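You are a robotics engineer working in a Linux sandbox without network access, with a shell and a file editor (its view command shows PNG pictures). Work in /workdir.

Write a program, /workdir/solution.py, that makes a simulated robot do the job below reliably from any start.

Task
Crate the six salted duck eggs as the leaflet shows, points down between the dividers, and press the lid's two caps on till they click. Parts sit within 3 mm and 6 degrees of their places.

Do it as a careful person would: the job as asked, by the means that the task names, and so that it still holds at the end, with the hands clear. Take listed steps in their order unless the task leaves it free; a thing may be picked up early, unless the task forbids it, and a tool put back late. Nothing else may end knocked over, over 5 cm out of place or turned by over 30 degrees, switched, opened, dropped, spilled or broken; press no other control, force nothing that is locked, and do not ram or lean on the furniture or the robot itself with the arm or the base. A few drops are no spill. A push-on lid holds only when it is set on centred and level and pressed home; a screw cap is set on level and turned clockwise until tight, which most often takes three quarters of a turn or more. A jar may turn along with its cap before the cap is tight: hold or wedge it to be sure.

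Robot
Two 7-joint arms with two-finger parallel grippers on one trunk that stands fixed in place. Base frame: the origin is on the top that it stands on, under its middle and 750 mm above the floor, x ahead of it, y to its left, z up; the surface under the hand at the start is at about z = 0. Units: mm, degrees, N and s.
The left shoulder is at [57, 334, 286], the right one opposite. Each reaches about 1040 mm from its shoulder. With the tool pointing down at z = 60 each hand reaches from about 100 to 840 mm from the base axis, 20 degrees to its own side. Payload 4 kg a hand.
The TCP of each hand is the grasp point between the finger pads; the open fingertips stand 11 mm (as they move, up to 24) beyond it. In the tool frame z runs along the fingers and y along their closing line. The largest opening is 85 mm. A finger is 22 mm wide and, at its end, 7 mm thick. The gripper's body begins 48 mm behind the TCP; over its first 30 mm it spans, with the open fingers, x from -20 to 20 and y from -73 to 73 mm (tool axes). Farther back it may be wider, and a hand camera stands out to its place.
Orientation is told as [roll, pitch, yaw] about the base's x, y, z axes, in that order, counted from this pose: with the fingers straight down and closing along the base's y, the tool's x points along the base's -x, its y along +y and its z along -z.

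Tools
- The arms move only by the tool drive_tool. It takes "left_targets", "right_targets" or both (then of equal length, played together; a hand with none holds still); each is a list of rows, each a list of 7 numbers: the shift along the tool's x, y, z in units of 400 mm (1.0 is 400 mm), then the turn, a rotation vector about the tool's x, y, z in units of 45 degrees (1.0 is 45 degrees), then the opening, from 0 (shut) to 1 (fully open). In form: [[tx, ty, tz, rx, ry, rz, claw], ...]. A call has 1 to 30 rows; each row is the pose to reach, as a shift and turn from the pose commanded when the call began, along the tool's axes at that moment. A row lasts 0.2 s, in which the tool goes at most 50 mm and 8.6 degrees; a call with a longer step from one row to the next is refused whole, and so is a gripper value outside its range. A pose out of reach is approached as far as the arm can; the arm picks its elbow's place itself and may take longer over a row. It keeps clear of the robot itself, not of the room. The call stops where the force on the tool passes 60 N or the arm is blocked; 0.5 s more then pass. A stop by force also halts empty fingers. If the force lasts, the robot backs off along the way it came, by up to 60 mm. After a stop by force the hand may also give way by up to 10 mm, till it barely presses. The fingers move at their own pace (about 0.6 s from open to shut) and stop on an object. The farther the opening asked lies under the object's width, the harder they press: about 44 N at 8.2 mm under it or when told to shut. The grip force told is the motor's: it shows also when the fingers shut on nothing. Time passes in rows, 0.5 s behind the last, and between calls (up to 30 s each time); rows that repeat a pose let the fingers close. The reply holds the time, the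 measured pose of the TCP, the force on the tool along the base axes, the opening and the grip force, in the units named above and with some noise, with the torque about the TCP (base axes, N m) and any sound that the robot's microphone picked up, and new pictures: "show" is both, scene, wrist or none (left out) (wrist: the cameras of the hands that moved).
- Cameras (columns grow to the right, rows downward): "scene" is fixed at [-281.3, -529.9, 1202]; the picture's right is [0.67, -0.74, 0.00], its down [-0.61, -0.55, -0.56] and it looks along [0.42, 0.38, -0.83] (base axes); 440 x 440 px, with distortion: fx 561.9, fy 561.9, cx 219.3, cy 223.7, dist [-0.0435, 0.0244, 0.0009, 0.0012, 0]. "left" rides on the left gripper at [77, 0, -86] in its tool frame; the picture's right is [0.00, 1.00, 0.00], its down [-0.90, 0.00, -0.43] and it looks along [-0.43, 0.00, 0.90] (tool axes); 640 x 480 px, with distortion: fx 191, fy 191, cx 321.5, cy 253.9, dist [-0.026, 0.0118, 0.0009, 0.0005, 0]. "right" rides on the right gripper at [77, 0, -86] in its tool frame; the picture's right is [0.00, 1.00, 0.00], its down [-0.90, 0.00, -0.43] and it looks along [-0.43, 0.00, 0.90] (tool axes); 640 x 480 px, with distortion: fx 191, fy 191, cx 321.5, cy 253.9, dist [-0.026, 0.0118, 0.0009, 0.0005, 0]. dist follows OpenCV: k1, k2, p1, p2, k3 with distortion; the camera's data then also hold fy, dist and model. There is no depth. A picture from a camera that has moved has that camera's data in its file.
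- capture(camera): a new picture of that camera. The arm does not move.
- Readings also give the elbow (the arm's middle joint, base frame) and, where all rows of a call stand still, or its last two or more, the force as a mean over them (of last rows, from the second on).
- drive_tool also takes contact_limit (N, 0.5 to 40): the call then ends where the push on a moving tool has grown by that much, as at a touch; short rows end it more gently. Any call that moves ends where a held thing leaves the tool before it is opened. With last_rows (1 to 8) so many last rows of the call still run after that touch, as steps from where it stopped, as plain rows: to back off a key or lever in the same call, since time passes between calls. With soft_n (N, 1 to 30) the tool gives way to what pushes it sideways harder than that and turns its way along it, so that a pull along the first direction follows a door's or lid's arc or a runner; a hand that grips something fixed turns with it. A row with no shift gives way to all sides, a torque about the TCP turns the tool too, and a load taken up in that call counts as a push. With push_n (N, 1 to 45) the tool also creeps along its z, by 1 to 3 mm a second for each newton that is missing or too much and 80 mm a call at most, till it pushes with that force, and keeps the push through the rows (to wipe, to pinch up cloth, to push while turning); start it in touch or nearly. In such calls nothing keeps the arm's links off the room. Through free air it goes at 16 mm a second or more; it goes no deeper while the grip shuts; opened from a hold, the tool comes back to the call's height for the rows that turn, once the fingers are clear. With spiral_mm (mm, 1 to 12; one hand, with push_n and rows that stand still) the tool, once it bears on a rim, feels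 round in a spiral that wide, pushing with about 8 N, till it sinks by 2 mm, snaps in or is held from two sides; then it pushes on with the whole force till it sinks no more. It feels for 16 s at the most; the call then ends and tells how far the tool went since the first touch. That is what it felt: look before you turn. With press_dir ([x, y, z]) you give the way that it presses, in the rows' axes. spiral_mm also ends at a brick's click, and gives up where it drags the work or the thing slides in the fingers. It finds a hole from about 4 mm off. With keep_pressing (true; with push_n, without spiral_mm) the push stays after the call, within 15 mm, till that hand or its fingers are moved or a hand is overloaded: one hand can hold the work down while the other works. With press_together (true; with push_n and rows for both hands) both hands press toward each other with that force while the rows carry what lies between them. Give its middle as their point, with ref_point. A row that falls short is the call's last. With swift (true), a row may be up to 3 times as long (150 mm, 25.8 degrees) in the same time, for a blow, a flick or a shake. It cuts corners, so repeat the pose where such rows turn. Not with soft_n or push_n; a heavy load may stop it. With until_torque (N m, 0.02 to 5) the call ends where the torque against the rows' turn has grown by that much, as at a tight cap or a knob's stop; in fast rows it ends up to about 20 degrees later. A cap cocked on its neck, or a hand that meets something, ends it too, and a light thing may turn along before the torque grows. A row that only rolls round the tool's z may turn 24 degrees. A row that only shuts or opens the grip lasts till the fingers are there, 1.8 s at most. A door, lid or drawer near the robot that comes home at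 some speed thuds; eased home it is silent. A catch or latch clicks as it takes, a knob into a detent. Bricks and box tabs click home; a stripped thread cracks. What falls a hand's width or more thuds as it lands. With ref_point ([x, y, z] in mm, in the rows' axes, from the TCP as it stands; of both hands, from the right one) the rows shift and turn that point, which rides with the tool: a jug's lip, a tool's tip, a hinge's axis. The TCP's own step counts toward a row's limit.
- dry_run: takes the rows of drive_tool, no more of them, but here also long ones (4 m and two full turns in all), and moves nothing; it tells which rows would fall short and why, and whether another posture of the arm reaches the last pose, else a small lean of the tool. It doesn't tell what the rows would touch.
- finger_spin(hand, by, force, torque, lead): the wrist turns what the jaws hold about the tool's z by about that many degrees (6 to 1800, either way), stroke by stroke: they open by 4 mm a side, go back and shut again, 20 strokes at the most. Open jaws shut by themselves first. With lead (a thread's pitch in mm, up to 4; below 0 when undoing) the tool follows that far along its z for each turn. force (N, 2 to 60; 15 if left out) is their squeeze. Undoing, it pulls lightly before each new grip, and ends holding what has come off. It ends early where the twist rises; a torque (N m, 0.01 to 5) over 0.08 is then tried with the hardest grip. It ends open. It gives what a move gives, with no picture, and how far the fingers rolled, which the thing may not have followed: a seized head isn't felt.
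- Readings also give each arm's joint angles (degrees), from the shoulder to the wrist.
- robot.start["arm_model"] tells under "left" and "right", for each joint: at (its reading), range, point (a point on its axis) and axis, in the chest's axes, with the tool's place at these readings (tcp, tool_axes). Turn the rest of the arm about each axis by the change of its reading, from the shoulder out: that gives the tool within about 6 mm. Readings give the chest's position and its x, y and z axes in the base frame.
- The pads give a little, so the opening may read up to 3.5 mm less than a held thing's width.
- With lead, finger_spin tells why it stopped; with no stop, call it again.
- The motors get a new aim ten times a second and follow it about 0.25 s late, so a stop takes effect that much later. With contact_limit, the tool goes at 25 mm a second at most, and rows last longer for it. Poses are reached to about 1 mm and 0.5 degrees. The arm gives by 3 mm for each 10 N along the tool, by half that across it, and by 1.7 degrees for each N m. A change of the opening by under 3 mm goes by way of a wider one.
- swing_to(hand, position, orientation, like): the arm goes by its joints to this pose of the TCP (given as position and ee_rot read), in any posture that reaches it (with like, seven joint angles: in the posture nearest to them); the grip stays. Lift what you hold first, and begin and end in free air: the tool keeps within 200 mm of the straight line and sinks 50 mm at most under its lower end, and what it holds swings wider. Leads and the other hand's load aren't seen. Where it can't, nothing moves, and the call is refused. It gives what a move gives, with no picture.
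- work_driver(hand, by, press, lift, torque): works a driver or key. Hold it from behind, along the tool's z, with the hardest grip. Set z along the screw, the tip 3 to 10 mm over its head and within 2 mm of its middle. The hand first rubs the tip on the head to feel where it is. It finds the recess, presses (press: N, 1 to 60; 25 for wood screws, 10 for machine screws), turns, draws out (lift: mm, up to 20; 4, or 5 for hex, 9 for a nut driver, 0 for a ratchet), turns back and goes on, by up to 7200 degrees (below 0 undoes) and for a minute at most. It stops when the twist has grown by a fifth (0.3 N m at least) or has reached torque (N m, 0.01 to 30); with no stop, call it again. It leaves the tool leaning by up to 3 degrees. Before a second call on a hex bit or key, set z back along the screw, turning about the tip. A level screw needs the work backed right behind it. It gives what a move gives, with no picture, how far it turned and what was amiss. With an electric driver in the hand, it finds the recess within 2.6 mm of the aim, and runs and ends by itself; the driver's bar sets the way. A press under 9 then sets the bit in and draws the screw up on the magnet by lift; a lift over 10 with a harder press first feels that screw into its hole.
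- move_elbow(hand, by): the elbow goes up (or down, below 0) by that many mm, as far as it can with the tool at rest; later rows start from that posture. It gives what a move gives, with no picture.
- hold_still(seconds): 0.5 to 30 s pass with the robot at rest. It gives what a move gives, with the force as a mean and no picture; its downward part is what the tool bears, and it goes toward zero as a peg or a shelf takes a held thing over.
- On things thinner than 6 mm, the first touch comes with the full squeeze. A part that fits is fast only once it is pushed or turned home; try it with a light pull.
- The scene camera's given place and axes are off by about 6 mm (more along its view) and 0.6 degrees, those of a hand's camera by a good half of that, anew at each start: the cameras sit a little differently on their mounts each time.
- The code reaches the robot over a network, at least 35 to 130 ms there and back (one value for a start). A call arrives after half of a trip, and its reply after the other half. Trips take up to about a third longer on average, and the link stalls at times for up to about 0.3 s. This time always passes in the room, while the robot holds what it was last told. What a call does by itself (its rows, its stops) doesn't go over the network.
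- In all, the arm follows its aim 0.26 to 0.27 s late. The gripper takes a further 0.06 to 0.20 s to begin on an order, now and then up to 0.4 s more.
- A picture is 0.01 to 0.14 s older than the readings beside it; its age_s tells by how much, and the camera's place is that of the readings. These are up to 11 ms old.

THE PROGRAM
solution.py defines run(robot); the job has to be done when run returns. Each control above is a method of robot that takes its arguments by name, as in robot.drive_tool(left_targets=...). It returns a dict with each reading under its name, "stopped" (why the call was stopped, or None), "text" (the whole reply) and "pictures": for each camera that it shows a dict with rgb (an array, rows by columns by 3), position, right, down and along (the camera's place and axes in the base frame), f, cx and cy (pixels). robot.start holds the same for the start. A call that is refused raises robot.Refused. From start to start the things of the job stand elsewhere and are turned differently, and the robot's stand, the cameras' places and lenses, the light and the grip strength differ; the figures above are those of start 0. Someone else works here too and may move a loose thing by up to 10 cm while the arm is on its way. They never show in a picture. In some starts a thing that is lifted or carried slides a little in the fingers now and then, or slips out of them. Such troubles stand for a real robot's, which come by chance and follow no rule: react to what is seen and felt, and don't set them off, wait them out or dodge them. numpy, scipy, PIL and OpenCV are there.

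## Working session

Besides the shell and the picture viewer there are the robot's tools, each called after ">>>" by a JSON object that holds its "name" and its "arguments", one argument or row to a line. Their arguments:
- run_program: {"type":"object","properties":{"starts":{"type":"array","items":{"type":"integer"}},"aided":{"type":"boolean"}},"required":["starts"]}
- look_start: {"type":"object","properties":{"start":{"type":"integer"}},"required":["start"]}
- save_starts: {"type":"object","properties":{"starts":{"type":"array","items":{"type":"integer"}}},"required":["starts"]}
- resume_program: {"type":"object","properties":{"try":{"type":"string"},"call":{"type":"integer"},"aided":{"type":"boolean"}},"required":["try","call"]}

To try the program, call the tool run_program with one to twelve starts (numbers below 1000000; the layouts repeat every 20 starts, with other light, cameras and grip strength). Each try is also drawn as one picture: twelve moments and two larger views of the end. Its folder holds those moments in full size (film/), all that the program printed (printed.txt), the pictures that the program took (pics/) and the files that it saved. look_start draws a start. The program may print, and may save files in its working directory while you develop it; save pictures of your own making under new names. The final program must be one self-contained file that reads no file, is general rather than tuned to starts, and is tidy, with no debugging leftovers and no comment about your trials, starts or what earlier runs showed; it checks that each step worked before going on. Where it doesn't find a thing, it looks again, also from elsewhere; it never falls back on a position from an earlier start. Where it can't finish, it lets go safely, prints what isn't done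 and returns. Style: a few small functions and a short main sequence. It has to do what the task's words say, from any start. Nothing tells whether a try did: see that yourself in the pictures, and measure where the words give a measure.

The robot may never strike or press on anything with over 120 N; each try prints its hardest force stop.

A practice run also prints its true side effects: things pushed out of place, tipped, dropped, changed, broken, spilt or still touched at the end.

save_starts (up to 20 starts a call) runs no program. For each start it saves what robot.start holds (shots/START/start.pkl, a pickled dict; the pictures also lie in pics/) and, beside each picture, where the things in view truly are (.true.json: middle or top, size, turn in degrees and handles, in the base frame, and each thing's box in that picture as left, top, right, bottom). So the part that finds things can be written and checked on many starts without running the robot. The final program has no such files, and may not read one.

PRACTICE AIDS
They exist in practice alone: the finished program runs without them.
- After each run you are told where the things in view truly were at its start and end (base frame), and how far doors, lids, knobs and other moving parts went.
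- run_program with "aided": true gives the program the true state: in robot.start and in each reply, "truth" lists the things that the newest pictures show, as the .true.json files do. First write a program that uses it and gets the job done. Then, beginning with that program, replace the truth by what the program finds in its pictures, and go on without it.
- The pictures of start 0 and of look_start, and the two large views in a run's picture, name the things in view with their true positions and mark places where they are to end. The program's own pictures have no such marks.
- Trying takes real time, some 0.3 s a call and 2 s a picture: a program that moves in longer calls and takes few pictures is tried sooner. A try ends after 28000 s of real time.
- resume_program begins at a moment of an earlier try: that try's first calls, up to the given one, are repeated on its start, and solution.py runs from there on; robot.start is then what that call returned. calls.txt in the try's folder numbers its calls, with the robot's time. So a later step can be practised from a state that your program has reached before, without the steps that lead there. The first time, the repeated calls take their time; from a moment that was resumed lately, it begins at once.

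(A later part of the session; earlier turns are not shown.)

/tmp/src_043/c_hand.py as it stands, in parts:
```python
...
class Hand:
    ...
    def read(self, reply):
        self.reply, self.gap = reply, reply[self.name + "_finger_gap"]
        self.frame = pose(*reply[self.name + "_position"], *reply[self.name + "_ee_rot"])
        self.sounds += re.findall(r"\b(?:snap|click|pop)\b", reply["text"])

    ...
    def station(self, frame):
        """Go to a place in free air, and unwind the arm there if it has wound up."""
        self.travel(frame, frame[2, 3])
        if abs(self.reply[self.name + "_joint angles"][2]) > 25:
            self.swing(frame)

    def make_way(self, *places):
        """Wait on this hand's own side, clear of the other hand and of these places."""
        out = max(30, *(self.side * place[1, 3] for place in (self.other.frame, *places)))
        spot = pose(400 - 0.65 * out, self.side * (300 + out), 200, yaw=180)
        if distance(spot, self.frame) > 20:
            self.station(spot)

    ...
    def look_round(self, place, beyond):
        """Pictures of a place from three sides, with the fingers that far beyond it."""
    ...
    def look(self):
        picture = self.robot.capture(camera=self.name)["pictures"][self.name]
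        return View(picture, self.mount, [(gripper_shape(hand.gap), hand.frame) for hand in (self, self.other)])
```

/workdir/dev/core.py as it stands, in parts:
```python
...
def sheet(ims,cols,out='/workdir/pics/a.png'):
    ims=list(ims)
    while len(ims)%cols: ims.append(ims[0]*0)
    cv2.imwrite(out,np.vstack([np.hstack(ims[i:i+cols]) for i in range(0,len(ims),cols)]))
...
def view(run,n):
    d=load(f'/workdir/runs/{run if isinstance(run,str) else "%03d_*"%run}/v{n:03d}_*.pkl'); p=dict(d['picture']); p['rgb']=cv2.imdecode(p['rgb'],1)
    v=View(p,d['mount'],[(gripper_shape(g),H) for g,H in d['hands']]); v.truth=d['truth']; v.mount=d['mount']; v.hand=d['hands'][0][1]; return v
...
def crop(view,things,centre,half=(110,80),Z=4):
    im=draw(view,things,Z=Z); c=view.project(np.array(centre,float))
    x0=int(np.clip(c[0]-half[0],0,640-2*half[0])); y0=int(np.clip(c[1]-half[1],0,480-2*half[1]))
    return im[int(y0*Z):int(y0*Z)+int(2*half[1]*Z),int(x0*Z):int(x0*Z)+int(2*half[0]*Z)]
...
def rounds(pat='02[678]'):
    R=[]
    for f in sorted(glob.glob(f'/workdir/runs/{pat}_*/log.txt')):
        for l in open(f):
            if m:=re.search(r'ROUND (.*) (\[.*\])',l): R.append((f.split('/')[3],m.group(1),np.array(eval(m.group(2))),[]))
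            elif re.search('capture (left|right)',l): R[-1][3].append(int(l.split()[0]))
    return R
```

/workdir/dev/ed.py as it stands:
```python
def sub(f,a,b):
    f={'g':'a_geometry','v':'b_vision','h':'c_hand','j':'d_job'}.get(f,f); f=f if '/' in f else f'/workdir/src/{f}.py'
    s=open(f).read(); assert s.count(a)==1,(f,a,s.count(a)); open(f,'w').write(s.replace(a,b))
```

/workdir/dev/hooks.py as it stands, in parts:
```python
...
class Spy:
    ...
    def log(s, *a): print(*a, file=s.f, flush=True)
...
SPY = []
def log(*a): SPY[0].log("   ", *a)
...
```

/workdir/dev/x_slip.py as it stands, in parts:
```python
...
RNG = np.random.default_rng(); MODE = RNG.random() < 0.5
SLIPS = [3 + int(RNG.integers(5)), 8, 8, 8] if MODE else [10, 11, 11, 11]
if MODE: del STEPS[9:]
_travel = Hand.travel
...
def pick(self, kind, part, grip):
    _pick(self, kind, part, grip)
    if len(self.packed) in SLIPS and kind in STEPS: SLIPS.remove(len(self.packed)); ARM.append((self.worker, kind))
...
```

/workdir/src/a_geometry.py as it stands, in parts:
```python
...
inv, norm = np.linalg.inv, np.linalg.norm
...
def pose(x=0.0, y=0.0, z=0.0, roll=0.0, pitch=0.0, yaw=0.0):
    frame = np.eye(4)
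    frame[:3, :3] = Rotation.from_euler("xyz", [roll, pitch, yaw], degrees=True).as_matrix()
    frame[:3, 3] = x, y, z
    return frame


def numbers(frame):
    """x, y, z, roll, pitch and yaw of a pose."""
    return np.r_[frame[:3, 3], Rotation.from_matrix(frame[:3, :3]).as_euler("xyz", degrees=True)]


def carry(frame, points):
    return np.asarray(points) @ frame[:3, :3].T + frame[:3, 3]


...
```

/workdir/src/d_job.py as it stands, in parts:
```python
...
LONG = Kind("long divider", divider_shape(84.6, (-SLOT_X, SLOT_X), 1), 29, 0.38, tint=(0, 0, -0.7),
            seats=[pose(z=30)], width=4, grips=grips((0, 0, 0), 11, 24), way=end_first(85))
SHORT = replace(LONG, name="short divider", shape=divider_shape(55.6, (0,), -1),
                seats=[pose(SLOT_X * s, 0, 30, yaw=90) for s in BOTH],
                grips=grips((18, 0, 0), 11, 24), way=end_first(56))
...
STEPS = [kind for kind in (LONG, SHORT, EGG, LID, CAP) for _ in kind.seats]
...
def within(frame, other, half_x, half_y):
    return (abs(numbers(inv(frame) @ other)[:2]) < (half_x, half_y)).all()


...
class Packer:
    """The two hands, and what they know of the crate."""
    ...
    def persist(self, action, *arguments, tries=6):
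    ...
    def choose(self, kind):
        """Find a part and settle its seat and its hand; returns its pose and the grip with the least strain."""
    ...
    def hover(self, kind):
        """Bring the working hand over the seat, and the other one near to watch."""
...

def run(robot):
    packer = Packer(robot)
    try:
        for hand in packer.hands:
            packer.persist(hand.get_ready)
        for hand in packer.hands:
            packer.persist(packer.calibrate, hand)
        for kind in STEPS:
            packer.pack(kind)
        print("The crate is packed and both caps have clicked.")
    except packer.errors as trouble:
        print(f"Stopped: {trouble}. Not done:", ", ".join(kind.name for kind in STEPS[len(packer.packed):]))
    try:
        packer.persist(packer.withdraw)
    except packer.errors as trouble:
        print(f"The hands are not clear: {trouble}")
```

```bash
cd /workdir && python3 - <<'EOF'
exec(open('dev/ed.py').read())
sub('j','(abs(numbers(inv(frame) @ other)[:2]) <','(abs((inv(frame) @ other)[:2, 3]) <')
x=open('dev/x_slip.py').read()
x=x.replace("SLIPS = [3 + int(RNG.integers(5)), 8, 8, 8] if MODE else [10, 11, 11, 11]\nif MODE: del STEPS[9:]","SLIPS = [0] * 4")
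x+='''
def run(robot):
    p = Packer(robot)
    for hand in p.hands: p.persist(hand.get_ready)
    for hand in p.hands: p.persist(p.calibrate, hand)
    for kind in (LONG, SHORT, SHORT):
        try:
            p.astray.clear(); p.pick(kind, *p.choose(kind)); p.hover(kind)
        except Trouble as t: log("PRINT", t)
        vantage = pose(300, -290, 230, pitch=-12, yaw=180)
        p.left.make_way(vantage); p.right.station(vantage); p.right.look()
    vantage = pose(370, -10, 230, yaw=180); p.right.station(vantage); p.right.look()
    for t in [t for t in SPY[0].truth if "divider" in t["name"]]:
        log("ROUND", t["name"], t["centre"]); log("PRINT", t["name"][:5], t["centre"], t["tilt"], "in crate", carry(inv(p.crate), t["centre"])[:2].round())
        with suppress(Trouble): (p.left if t["centre"][1] > 0 else p.right).look_round(pose(*t["centre"]), -25)
'''
open('dev/x_div.py','w').write(x)
EOF
dev/B dev/x_div.py
```

```text
(no output)
```

>>> {"name": "run_program", "arguments": {
  "starts": [101,102,104,109,110,113],
  "aided": true
}}

```text
start 101: the program ran to its end; ended at 227 s after 100 calls; force stops 0; side effects: none; picture: runs/044_start101/film.png
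truly, at the start (base frame, mm): egg crate middle [296.0, 2.0, 51.0], turned -76.0 degrees; salted duck egg middle [277.0, 339.0, 40.0], turned -93.0 degrees; salted duck egg middle [273.0, 239.0, 40.0], turned -93.0 degrees; salted duck egg middle [362.0, 335.0, 40.0], turned -93.0 degrees; salted duck egg middle [357.0, 235.0, 40.0], turned -93.0 degrees; salted duck egg middle [447.0, 331.0, 40.0], turned -93.0 degrees; salted duck egg middle [442.0, 231.0, 40.0], turned -93.0 degrees; long divider middle [287.0, -266.0, 29.0], turned -90.0 degrees; short divider middle [232.0, -239.0, 29.0], turned 0.0 degrees; short divider middle [231.0, -371.0, 29.0], turned 0.0 degrees; slatted lid middle [431.0, -307.0, 43.0], turned -90.0 degrees; post cap middle [281.0, -391.0, 18.0], turned -90.0 degrees; post cap middle [325.0, -416.0, 18.0], turned -90.0 degrees; egg board middle [375.0, 285.0, 15.0], turned -93.0 degrees; egg crate leaflet middle [650.0, 22.0, 133.0], turned -90.0 degrees; crate parts board middle [361.0, -306.0, 15.0], turned -90.0 degrees
truly, at the end (base frame, mm): egg crate middle [225.0, -2.0, 51.0], turned -74.0 degrees; salted duck egg middle [277.0, 339.0, 40.0], turned -93.0 degrees; salted duck egg middle [273.0, 239.0, 40.0], turned -93.0 degrees; salted duck egg middle [362.0, 335.0, 40.0], turned -93.0 degrees; salted duck egg middle [357.0, 235.0, 40.0], turned -93.0 degrees; salted duck egg middle [442.0, 231.0, 40.0], turned -93.0 degrees; long divider middle [223.0, 0.0, 45.0], turned -72.0 degrees; short divider middle [268.0, -185.0, 16.0], turned -33.0 degrees; short divider middle [155.0, -112.0, 27.0], turned 16.0 degrees; slatted lid middle [432.0, -307.0, 43.0], turned -90.0 degrees; post cap middle [281.0, -391.0, 18.0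], turned -90.0 degrees; post cap middle [326.0, -416.0, 18.0], turned -90.0 degrees; egg board middle [375.0, 285.0, 15.0], turned -93.0 degrees; crate parts board middle [362.0, -306.0, 15.0], turned -90.0 degrees; egg crate leaflet middle [650.0, 22.0, 133.0], turned -90.0 degrees

start 102: the program ran to its end; ended at 202 s after 92 calls; force stops 0; side effects: none; picture: runs/044_start102/film.png
truly, at the start (base frame, mm): egg crate middle [344.0, 5.0, 51.0], turned 62.0 degrees; salted duck egg middle [268.0, 328.0, 40.0], turned -92.0 degrees; salted duck egg middle [264.0, 228.0, 40.0], turned -92.0 degrees; salted duck egg middle [353.0, 325.0, 40.0], turned -92.0 degrees; salted duck egg middle [349.0, 225.0, 40.0], turned -92.0 degrees; salted duck egg middle [438.0, 322.0, 40.0], turned -92.0 degrees; salted duck egg middle [434.0, 222.0, 40.0], turned -92.0 degrees; long divider middle [305.0, -255.0, 29.0], turned -90.0 degrees; short divider middle [250.0, -229.0, 29.0], turned 0.0 degrees; short divider middle [250.0, -361.0, 29.0], turned 0.0 degrees; slatted lid middle [450.0, -295.0, 43.0], turned -90.0 degrees; post cap middle [301.0, -398.0, 18.0], turned 63.0 degrees; post cap middle [345.0, -405.0, 18.0], turned -90.0 degrees; egg board middle [366.0, 274.0, 15.0], turned -92.0 degrees; crate parts board middle [380.0, -295.0, 15.0], turned -90.0 degrees; egg crate leaflet middle [646.0, 9.0, 133.0], turned -90.0 degrees
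truly, at the end (base frame, mm): egg crate middle [344.0, 5.0, 51.0], turned 62.0 degrees; salted duck egg middle [268.0, 328.0, 40.0], turned -92.0 degrees; salted duck egg middle [264.0, 228.0, 40.0], turned -92.0 degrees; salted duck egg middle [353.0, 325.0, 40.0], turned -92.0 degrees; salted duck egg middle [349.0, 225.0, 40.0], turned -92.0 degrees; salted duck egg middle [438.0, 322.0, 40.0], turned -92.0 degrees; salted duck egg middle [434.0, 222.0, 40.0], turned -92.0 degrees; long divider middle [308.0, -149.0, 7.0], turned -3.0 degrees; short divider middle [364.0, 51.0, 35.0], turned 159.0 degrees; short divider middle [275.0, -270.0, 17.0], turned 0.0 degrees; slatted lid middle [451.0, -295.0, 43.0], turned -90.0 degrees; post cap middle [302.0, -398.0, 18.0], turned 63.0 degrees; post cap middle [346.0, -405.0, 18.0], turned -90.0 degrees; crate parts board middle [381.0, -295.0, 15.0], turned -90.0 degrees; egg board middle [366.0, 274.0, 15.0], turned -92.0 degrees; egg crate leaflet middle [646.0, 9.0, 133.0], turned -90.0 degrees

start 104: the program ran to its end; ended at 208 s after 103 calls; force stops 0; side effects: none; picture: runs/044_start104/film.png
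truly, at the start (base frame, mm): egg crate middle [330.0, 1.0, 51.0], turned -100.0 degrees; salted duck egg middle [261.0, 359.0, 40.0], turned -93.0 degrees; salted duck egg middle [256.0, 260.0, 40.0], turned -93.0 degrees; salted duck egg middle [346.0, 355.0, 40.0], turned -93.0 degrees; salted duck egg middle [341.0, 255.0, 40.0], turned -93.0 degrees; salted duck egg middle [431.0, 350.0, 40.0], turned -93.0 degrees; salted duck egg middle [426.0, 250.0, 40.0], turned -93.0 degrees; long divider middle [281.0, -265.0, 29.0], turned -96.0 degrees; short divider middle [229.0, -233.0, 29.0], turned -6.0 degrees; short divider middle [214.0, -365.0, 29.0], turned -6.0 degrees; slatted lid middle [420.0, -321.0, 43.0], turned -96.0 degrees; post cap middle [262.0, -389.0, 18.0], turned -96.0 degrees; post cap middle [304.0, -419.0, 18.0], turned -96.0 degrees; egg crate leaflet middle [646.0, 9.0, 133.0], turned -90.0 degrees; crate parts board middle [351.0, -313.0, 15.0], turned -96.0 degrees; egg board middle [359.0, 304.0, 15.0], turned -93.0 degrees
truly, at the end (base frame, mm): egg crate middle [330.0, 1.0, 51.0], turned -100.0 degrees; salted duck egg middle [261.0, 359.0, 40.0], turned -93.0 degrees; salted duck egg middle [256.0, 260.0, 40.0], turned -93.0 degrees; salted duck egg middle [346.0, 355.0, 40.0], turned -93.0 degrees; salted duck egg middle [341.0, 255.0, 40.0], turned -93.0 degrees; salted duck egg middle [431.0, 350.0, 40.0], turned -93.0 degrees; salted duck egg middle [426.0, 250.0, 40.0], turned -93.0 degrees; long divider middle [278.0, -90.0, 43.0], turned -116.0 degrees; short divider middle [227.0, -233.0, 29.0], turned -6.0 degrees; short divider middle [258.0, -228.0, 35.0], turned -6.0 degrees; slatted lid middle [420.0, -321.0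, 43.0], turned -96.0 degrees; post cap middle [262.0, -389.0, 18.0], turned -96.0 degrees; post cap middle [304.0, -419.0, 18.0], turned -96.0 degrees; egg board middle [359.0, 304.0, 15.0], turned -93.0 degrees; crate parts board middle [351.0, -313.0, 15.0], turned -96.0 degrees; egg crate leaflet middle [646.0, 9.0, 133.0], turned -90.0 degrees

start 109: the program ran to its end; ended at 187 s after 86 calls; force stops 0; side effects: none; picture: runs/044_start109/film.png
truly, at the start (base frame, mm): egg crate middle [281.0, -11.0, 51.0], turned -67.0 degrees; salted duck egg middle [267.0, 359.0, 40.0], turned -90.0 degrees; salted duck egg middle [266.0, 259.0, 40.0], turned -90.0 degrees; salted duck egg middle [352.0, 359.0, 40.0], turned -90.0 degrees; salted duck egg middle [351.0, 259.0, 40.0], turned -90.0 degrees; salted duck egg middle [437.0, 358.0, 40.0], turned -90.0 degrees; salted duck egg middle [436.0, 258.0, 40.0], turned -90.0 degrees; long divider middle [277.0, -262.0, 29.0], turned -91.0 degrees; short divider middle [223.0, -235.0, 29.0], turned -1.0 degrees; short divider middle [220.0, -367.0, 29.0], turned -1.0 degrees; slatted lid middle [421.0, -305.0, 43.0], turned -91.0 degrees; post cap middle [269.0, -387.0, 18.0], turned -91.0 degrees; post cap middle [308.0, -427.0, 18.0], turned -88.0 degrees; crate parts board middle [351.0, -304.0, 15.0], turned -91.0 degrees; egg board middle [367.0, 309.0, 15.0], turned -90.0 degrees; egg crate leaflet middle [633.0, 31.0, 133.0], turned -89.0 degrees
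truly, at the end (base frame, mm): egg crate middle [281.0, -11.0, 51.0], turned -67.0 degrees; salted duck egg middle [267.0, 359.0, 40.0], turned -90.0 degrees; salted duck egg middle [266.0, 259.0, 40.0], turned -90.0 degrees; salted duck egg middle [352.0, 359.0, 40.0], turned -90.0 degrees; salted duck egg middle [351.0, 259.0, 40.0], turned -90.0 degrees; salted duck egg middle [437.0, 358.0, 40.0], turned -90.0 degrees; salted duck egg middle [436.0, 258.0, 40.0], turned -90.0 degrees; long divider middle [300.0, -192.0, 29.0], turned -61.0 degrees; short divider middle [248.0, -181.0, 16.0], turned -67.0 degrees; short divider middle [357.0, -117.0, 32.0], turned 113.0 degrees; slatted lid middle [421.0, -305.0, 43.0], turned -91.0 degrees; post cap middle [269.0, -387.0, 18.0], turned -91.0 degrees; post cap middle [308.0, -427.0, 18.0], turned -88.0 degrees; egg board middle [367.0, 309.0, 15.0], turned -90.0 degrees; crate parts board middle [351.0, -304.0, 15.0], turned -91.0 degrees; egg crate leaflet middle [633.0, 31.0, 133.0], turned -89.0 degrees

start 110: the program ran to its end; ended at 203 s after 89 calls; force stops 0; side effects: none; picture: runs/044_start110/film.png
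truly, at the start (base frame, mm): egg crate middle [269.0, 26.0, 51.0], turned 9.0 degrees; salted duck egg middle [225.0, 358.0, 40.0], turned -92.0 degrees; salted duck egg middle [221.0, 258.0, 40.0], turned -92.0 degrees; salted duck egg middle [310.0, 355.0, 40.0], turned -92.0 degrees; salted duck egg middle [306.0, 255.0, 40.0], turned -92.0 degrees; salted duck egg middle [395.0, 351.0, 40.0], turned -92.0 degrees; salted duck egg middle [391.0, 252.0, 40.0], turned -92.0 degrees; long divider middle [229.0, -265.0, 29.0], turned -98.0 degrees; short divider middle [161.0, -363.0, 29.0], turned -8.0 degrees; slatted lid middle [368.0, -324.0, 43.0], turned -98.0 degrees; post cap middle [208.0, -388.0, 18.0], turned -98.0 degrees; post cap middle [249.0, -419.0, 18.0], turned -98.0 degrees; egg crate leaflet middle [596.0, 3.0, 133.0], turned -91.0 degrees; egg board middle [323.0, 304.0, 15.0], turned -92.0 degrees; crate parts board middle [298.0, -314.0, 15.0], turned -98.0 degrees
truly, at the end (base frame, mm): egg crate middle [269.0, 26.0, 51.0], turned 9.0 degrees; salted duck egg middle [225.0, 358.0, 40.0], turned -92.0 degrees; salted duck egg middle [221.0, 258.0, 40.0], turned -92.0 degrees; salted duck egg middle [310.0, 355.0, 40.0], turned -92.0 degrees; salted duck egg middle [306.0, 255.0, 40.0], turned -92.0 degrees; salted duck egg middle [395.0, 351.0, 40.0], turned -92.0 degrees; salted duck egg middle [391.0, 252.0, 40.0], turned -92.0 degrees; long divider middle [268.0, -260.0, 10.0], turned -89.0 degrees; short divider middle [208.0, -204.0, 17.0], turned 17.0 degrees; short divider middle [282.0, -280.0, 14.0], turned 174.0 degrees; slatted lid middle [368.0, -324.0, 43.0], turned -98.0 degrees; post cap middle [208.0, -388.0, 18.0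], turned -98.0 degrees; post cap middle [249.0, -419.0, 18.0], turned -98.0 degrees; crate parts board middle [298.0, -314.0, 15.0], turned -98.0 degrees; egg board middle [323.0, 304.0, 15.0], turned -92.0 degrees; egg crate leaflet middle [596.0, 3.0, 133.0], turned -91.0 degrees

start 113: the program ran to its end; ended at 199 s after 91 calls; force stops 0; side effects: none; picture: runs/044_start113/film.png
truly, at the start (base frame, mm): egg crate middle [270.0, 79.0, 51.0], turned -84.0 degrees; salted duck egg middle [213.0, 390.0, 40.0], turned -85.0 degrees; salted duck egg middle [221.0, 291.0, 40.0], turned -85.0 degrees; salted duck egg middle [298.0, 397.0, 40.0], turned -85.0 degrees; salted duck egg middle [306.0, 297.0, 40.0], turned -85.0 degrees; salted duck egg middle [383.0, 404.0, 40.0], turned -85.0 degrees; salted duck egg middle [390.0, 304.0, 40.0], turned -85.0 degrees; long divider middle [227.0, -221.0, 29.0], turned -88.0 degrees; short divider middle [171.0, -198.0, 29.0], turned 2.0 degrees; short divider middle [176.0, -329.0, 29.0], turned 2.0 degrees; slatted lid middle [374.0, -256.0, 43.0], turned -88.0 degrees; post cap middle [208.0, -353.0, 18.0], turned 60.0 degrees; post cap middle [273.0, -370.0, 18.0], turned -88.0 degrees; egg crate leaflet middle [596.0, 59.0, 133.0], turned -90.0 degrees; egg board middle [317.0, 348.0, 15.0], turned -86.0 degrees; crate parts board middle [304.0, -259.0, 15.0], turned -88.0 degrees
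truly, at the end (base frame, mm): egg crate middle [270.0, 79.0, 51.0], turned -84.0 degrees; salted duck egg middle [213.0, 390.0, 40.0], turned -85.0 degrees; salted duck egg middle [221.0, 291.0, 40.0], turned -85.0 degrees; salted duck egg middle [298.0, 397.0, 40.0], turned -85.0 degrees; salted duck egg middle [306.0, 297.0, 40.0], turned -85.0 degrees; salted duck egg middle [383.0, 404.0, 40.0], turned -85.0 degrees; salted duck egg middle [390.0, 304.0, 40.0], turned -85.0 degrees; long divider middle [270.0, 78.0, 30.0], turned -85.0 degrees; short divider middle [246.0, -93.0, 7.0], turned -88.0 degrees; short divider middle [178.0, -329.0, 29.0], turned 2.0 degrees; slatted lid middle [374.0, -256.0, 43.0], turned -88.0 degrees; post cap middle [209.0, -353.0, 18.0], turned 60.0 degrees; post cap middle [274.0, -370.0, 18.0], turned -88.0 degrees; crate parts board middle [305.0, -259.0, 15.0], turned -88.0 degrees; egg board middle [317.0, 348.0, 15.0], turned -86.0 degrees; egg crate leaflet middle [596.0, 59.0, 133.0], turned -90.0 degrees
```

```bash
cd /workdir && dev/P 44 | sed -E 's/divider dropped at //g' | cut -c1-400; grep -n 'egg crate (' runs/044_start101/log.txt; python3 -W ignore - <<'EOF'
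exec(open('/workdir/dev/core.py').read())
R=[r for r in rounds('044') if len(r[3])==3]
sheet([crop(view(r[0],r[3][1]),[],r[2],(90,90),1.5) for r in R],6,'/tmp/pv.png')
EOF
```

```text
101: @15 three views of crate do not agree; @45 long row 11; @60 short row 5; @76 short row 13; @82 long  [223.0, 0.0, 45.0] 16 in crate [-2. -1.]; @88 short [268.0, -185.0, 16.0] 73 in crate [188.  -9.]; @94 short [155.0, -112.0, 27.0] 94 in crate [ 87. -97.]; @100 FINAL 15/16 151/94 113/94 214/0 181/0 261/0 234/0 311/0 289/0 370/0 497/0 307/0
102: @34 long row 14; @50 short row 4; @66 short row 12; @71 long  [308.0, -149.0, 7.0] 76 in crate [152.  41.]; @77 short [364.0, 51.0, 35.0] 91 in crate [-51.  -5.]; @84 short [275.0, -270.0, 17.0] 72 in crate [274.  70.]; @92 FINAL 160/76 79/91 22/91 285/0 262/0 235/0 208/0 183/0 155/0 320/0 326/0 504/0
104: @35 long row 8; @48 short row 8; @80 no short divider seen; @85 long  [278.0, -90.0, 43.0] 90 in crate [ 98. -35.]; @91 short [227.0, -233.0, 29.0] 8 in crate [248. -60.]; @97 short [258.0, -228.0, 35.0] 74 in crate [238. -31.]; @103 FINAL 106/90 269/74 211/74 194/0 204/0 252/0 260/0 310/0 316/0 336/0 500/0 308/0
109: @35 long row 6; @51 short row 7; @64 short row 12; @68 long  [300.0, -192.0, 29.0] 89 in crate [174. -53.]; @74 short [248.0, -181.0, 16.0] 88 in crate [143. -97.]; @80 short [357.0, -117.0, 32.0] 89 in crate [127.  29.]; @86 FINAL 182/89 159/89 102/89 231/0 206/0 282/0 262/0 335/0 313/0 327/0 474/0 301/0
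110: @36 long row 4; @49 short row 7; @66 short row 4; @71 long  [268.0, -260.0, 10.0] 90 in crate [ 46. 282.]; @77 short [208.0, -204.0, 17.0] 68 in crate [ 96. 217.]; @83 short [282.0, -280.0, 14.0] 90 in crate [ 35. 304.]; @89 FINAL 287/90 228/68 251/68 270/0 212/0 260/0 204/0 250/0 191/0 365/0 408/0 464/0
113: @36 long row 11; @49 SLIP; @50 short divider not in fingers; @65 short row 9; @70 long  [270.0, 78.0, 30.0] 0 in crate [ 1. -0.]; @77 short [246.0, -93.0, 7.0] 95 in crate [169. -42.]; @84 short [178.0, -329.0, 29.0] 0 in crate [ 396. -135.]; @91 FINAL 1/0 203/95 147/95 158/0 158/0 216/0 215/0 274/0 273/0 352/0 538/0 351/0
1:      TRUE egg crate (296.0, 2.0, 51.0) 0 -76.0 
39:      TRUE egg crate (230.0, -2.0, 51.0) 0 -74.0 MOVED@10
41:      TRUE egg crate (225.0, -2.0, 51.0) 0 -74.0 Traceback (most recent call last):
  File "<stdin>", line 2, in <module>
  File "<string>", line 51, in rounds
IndexError: list index out of range
```

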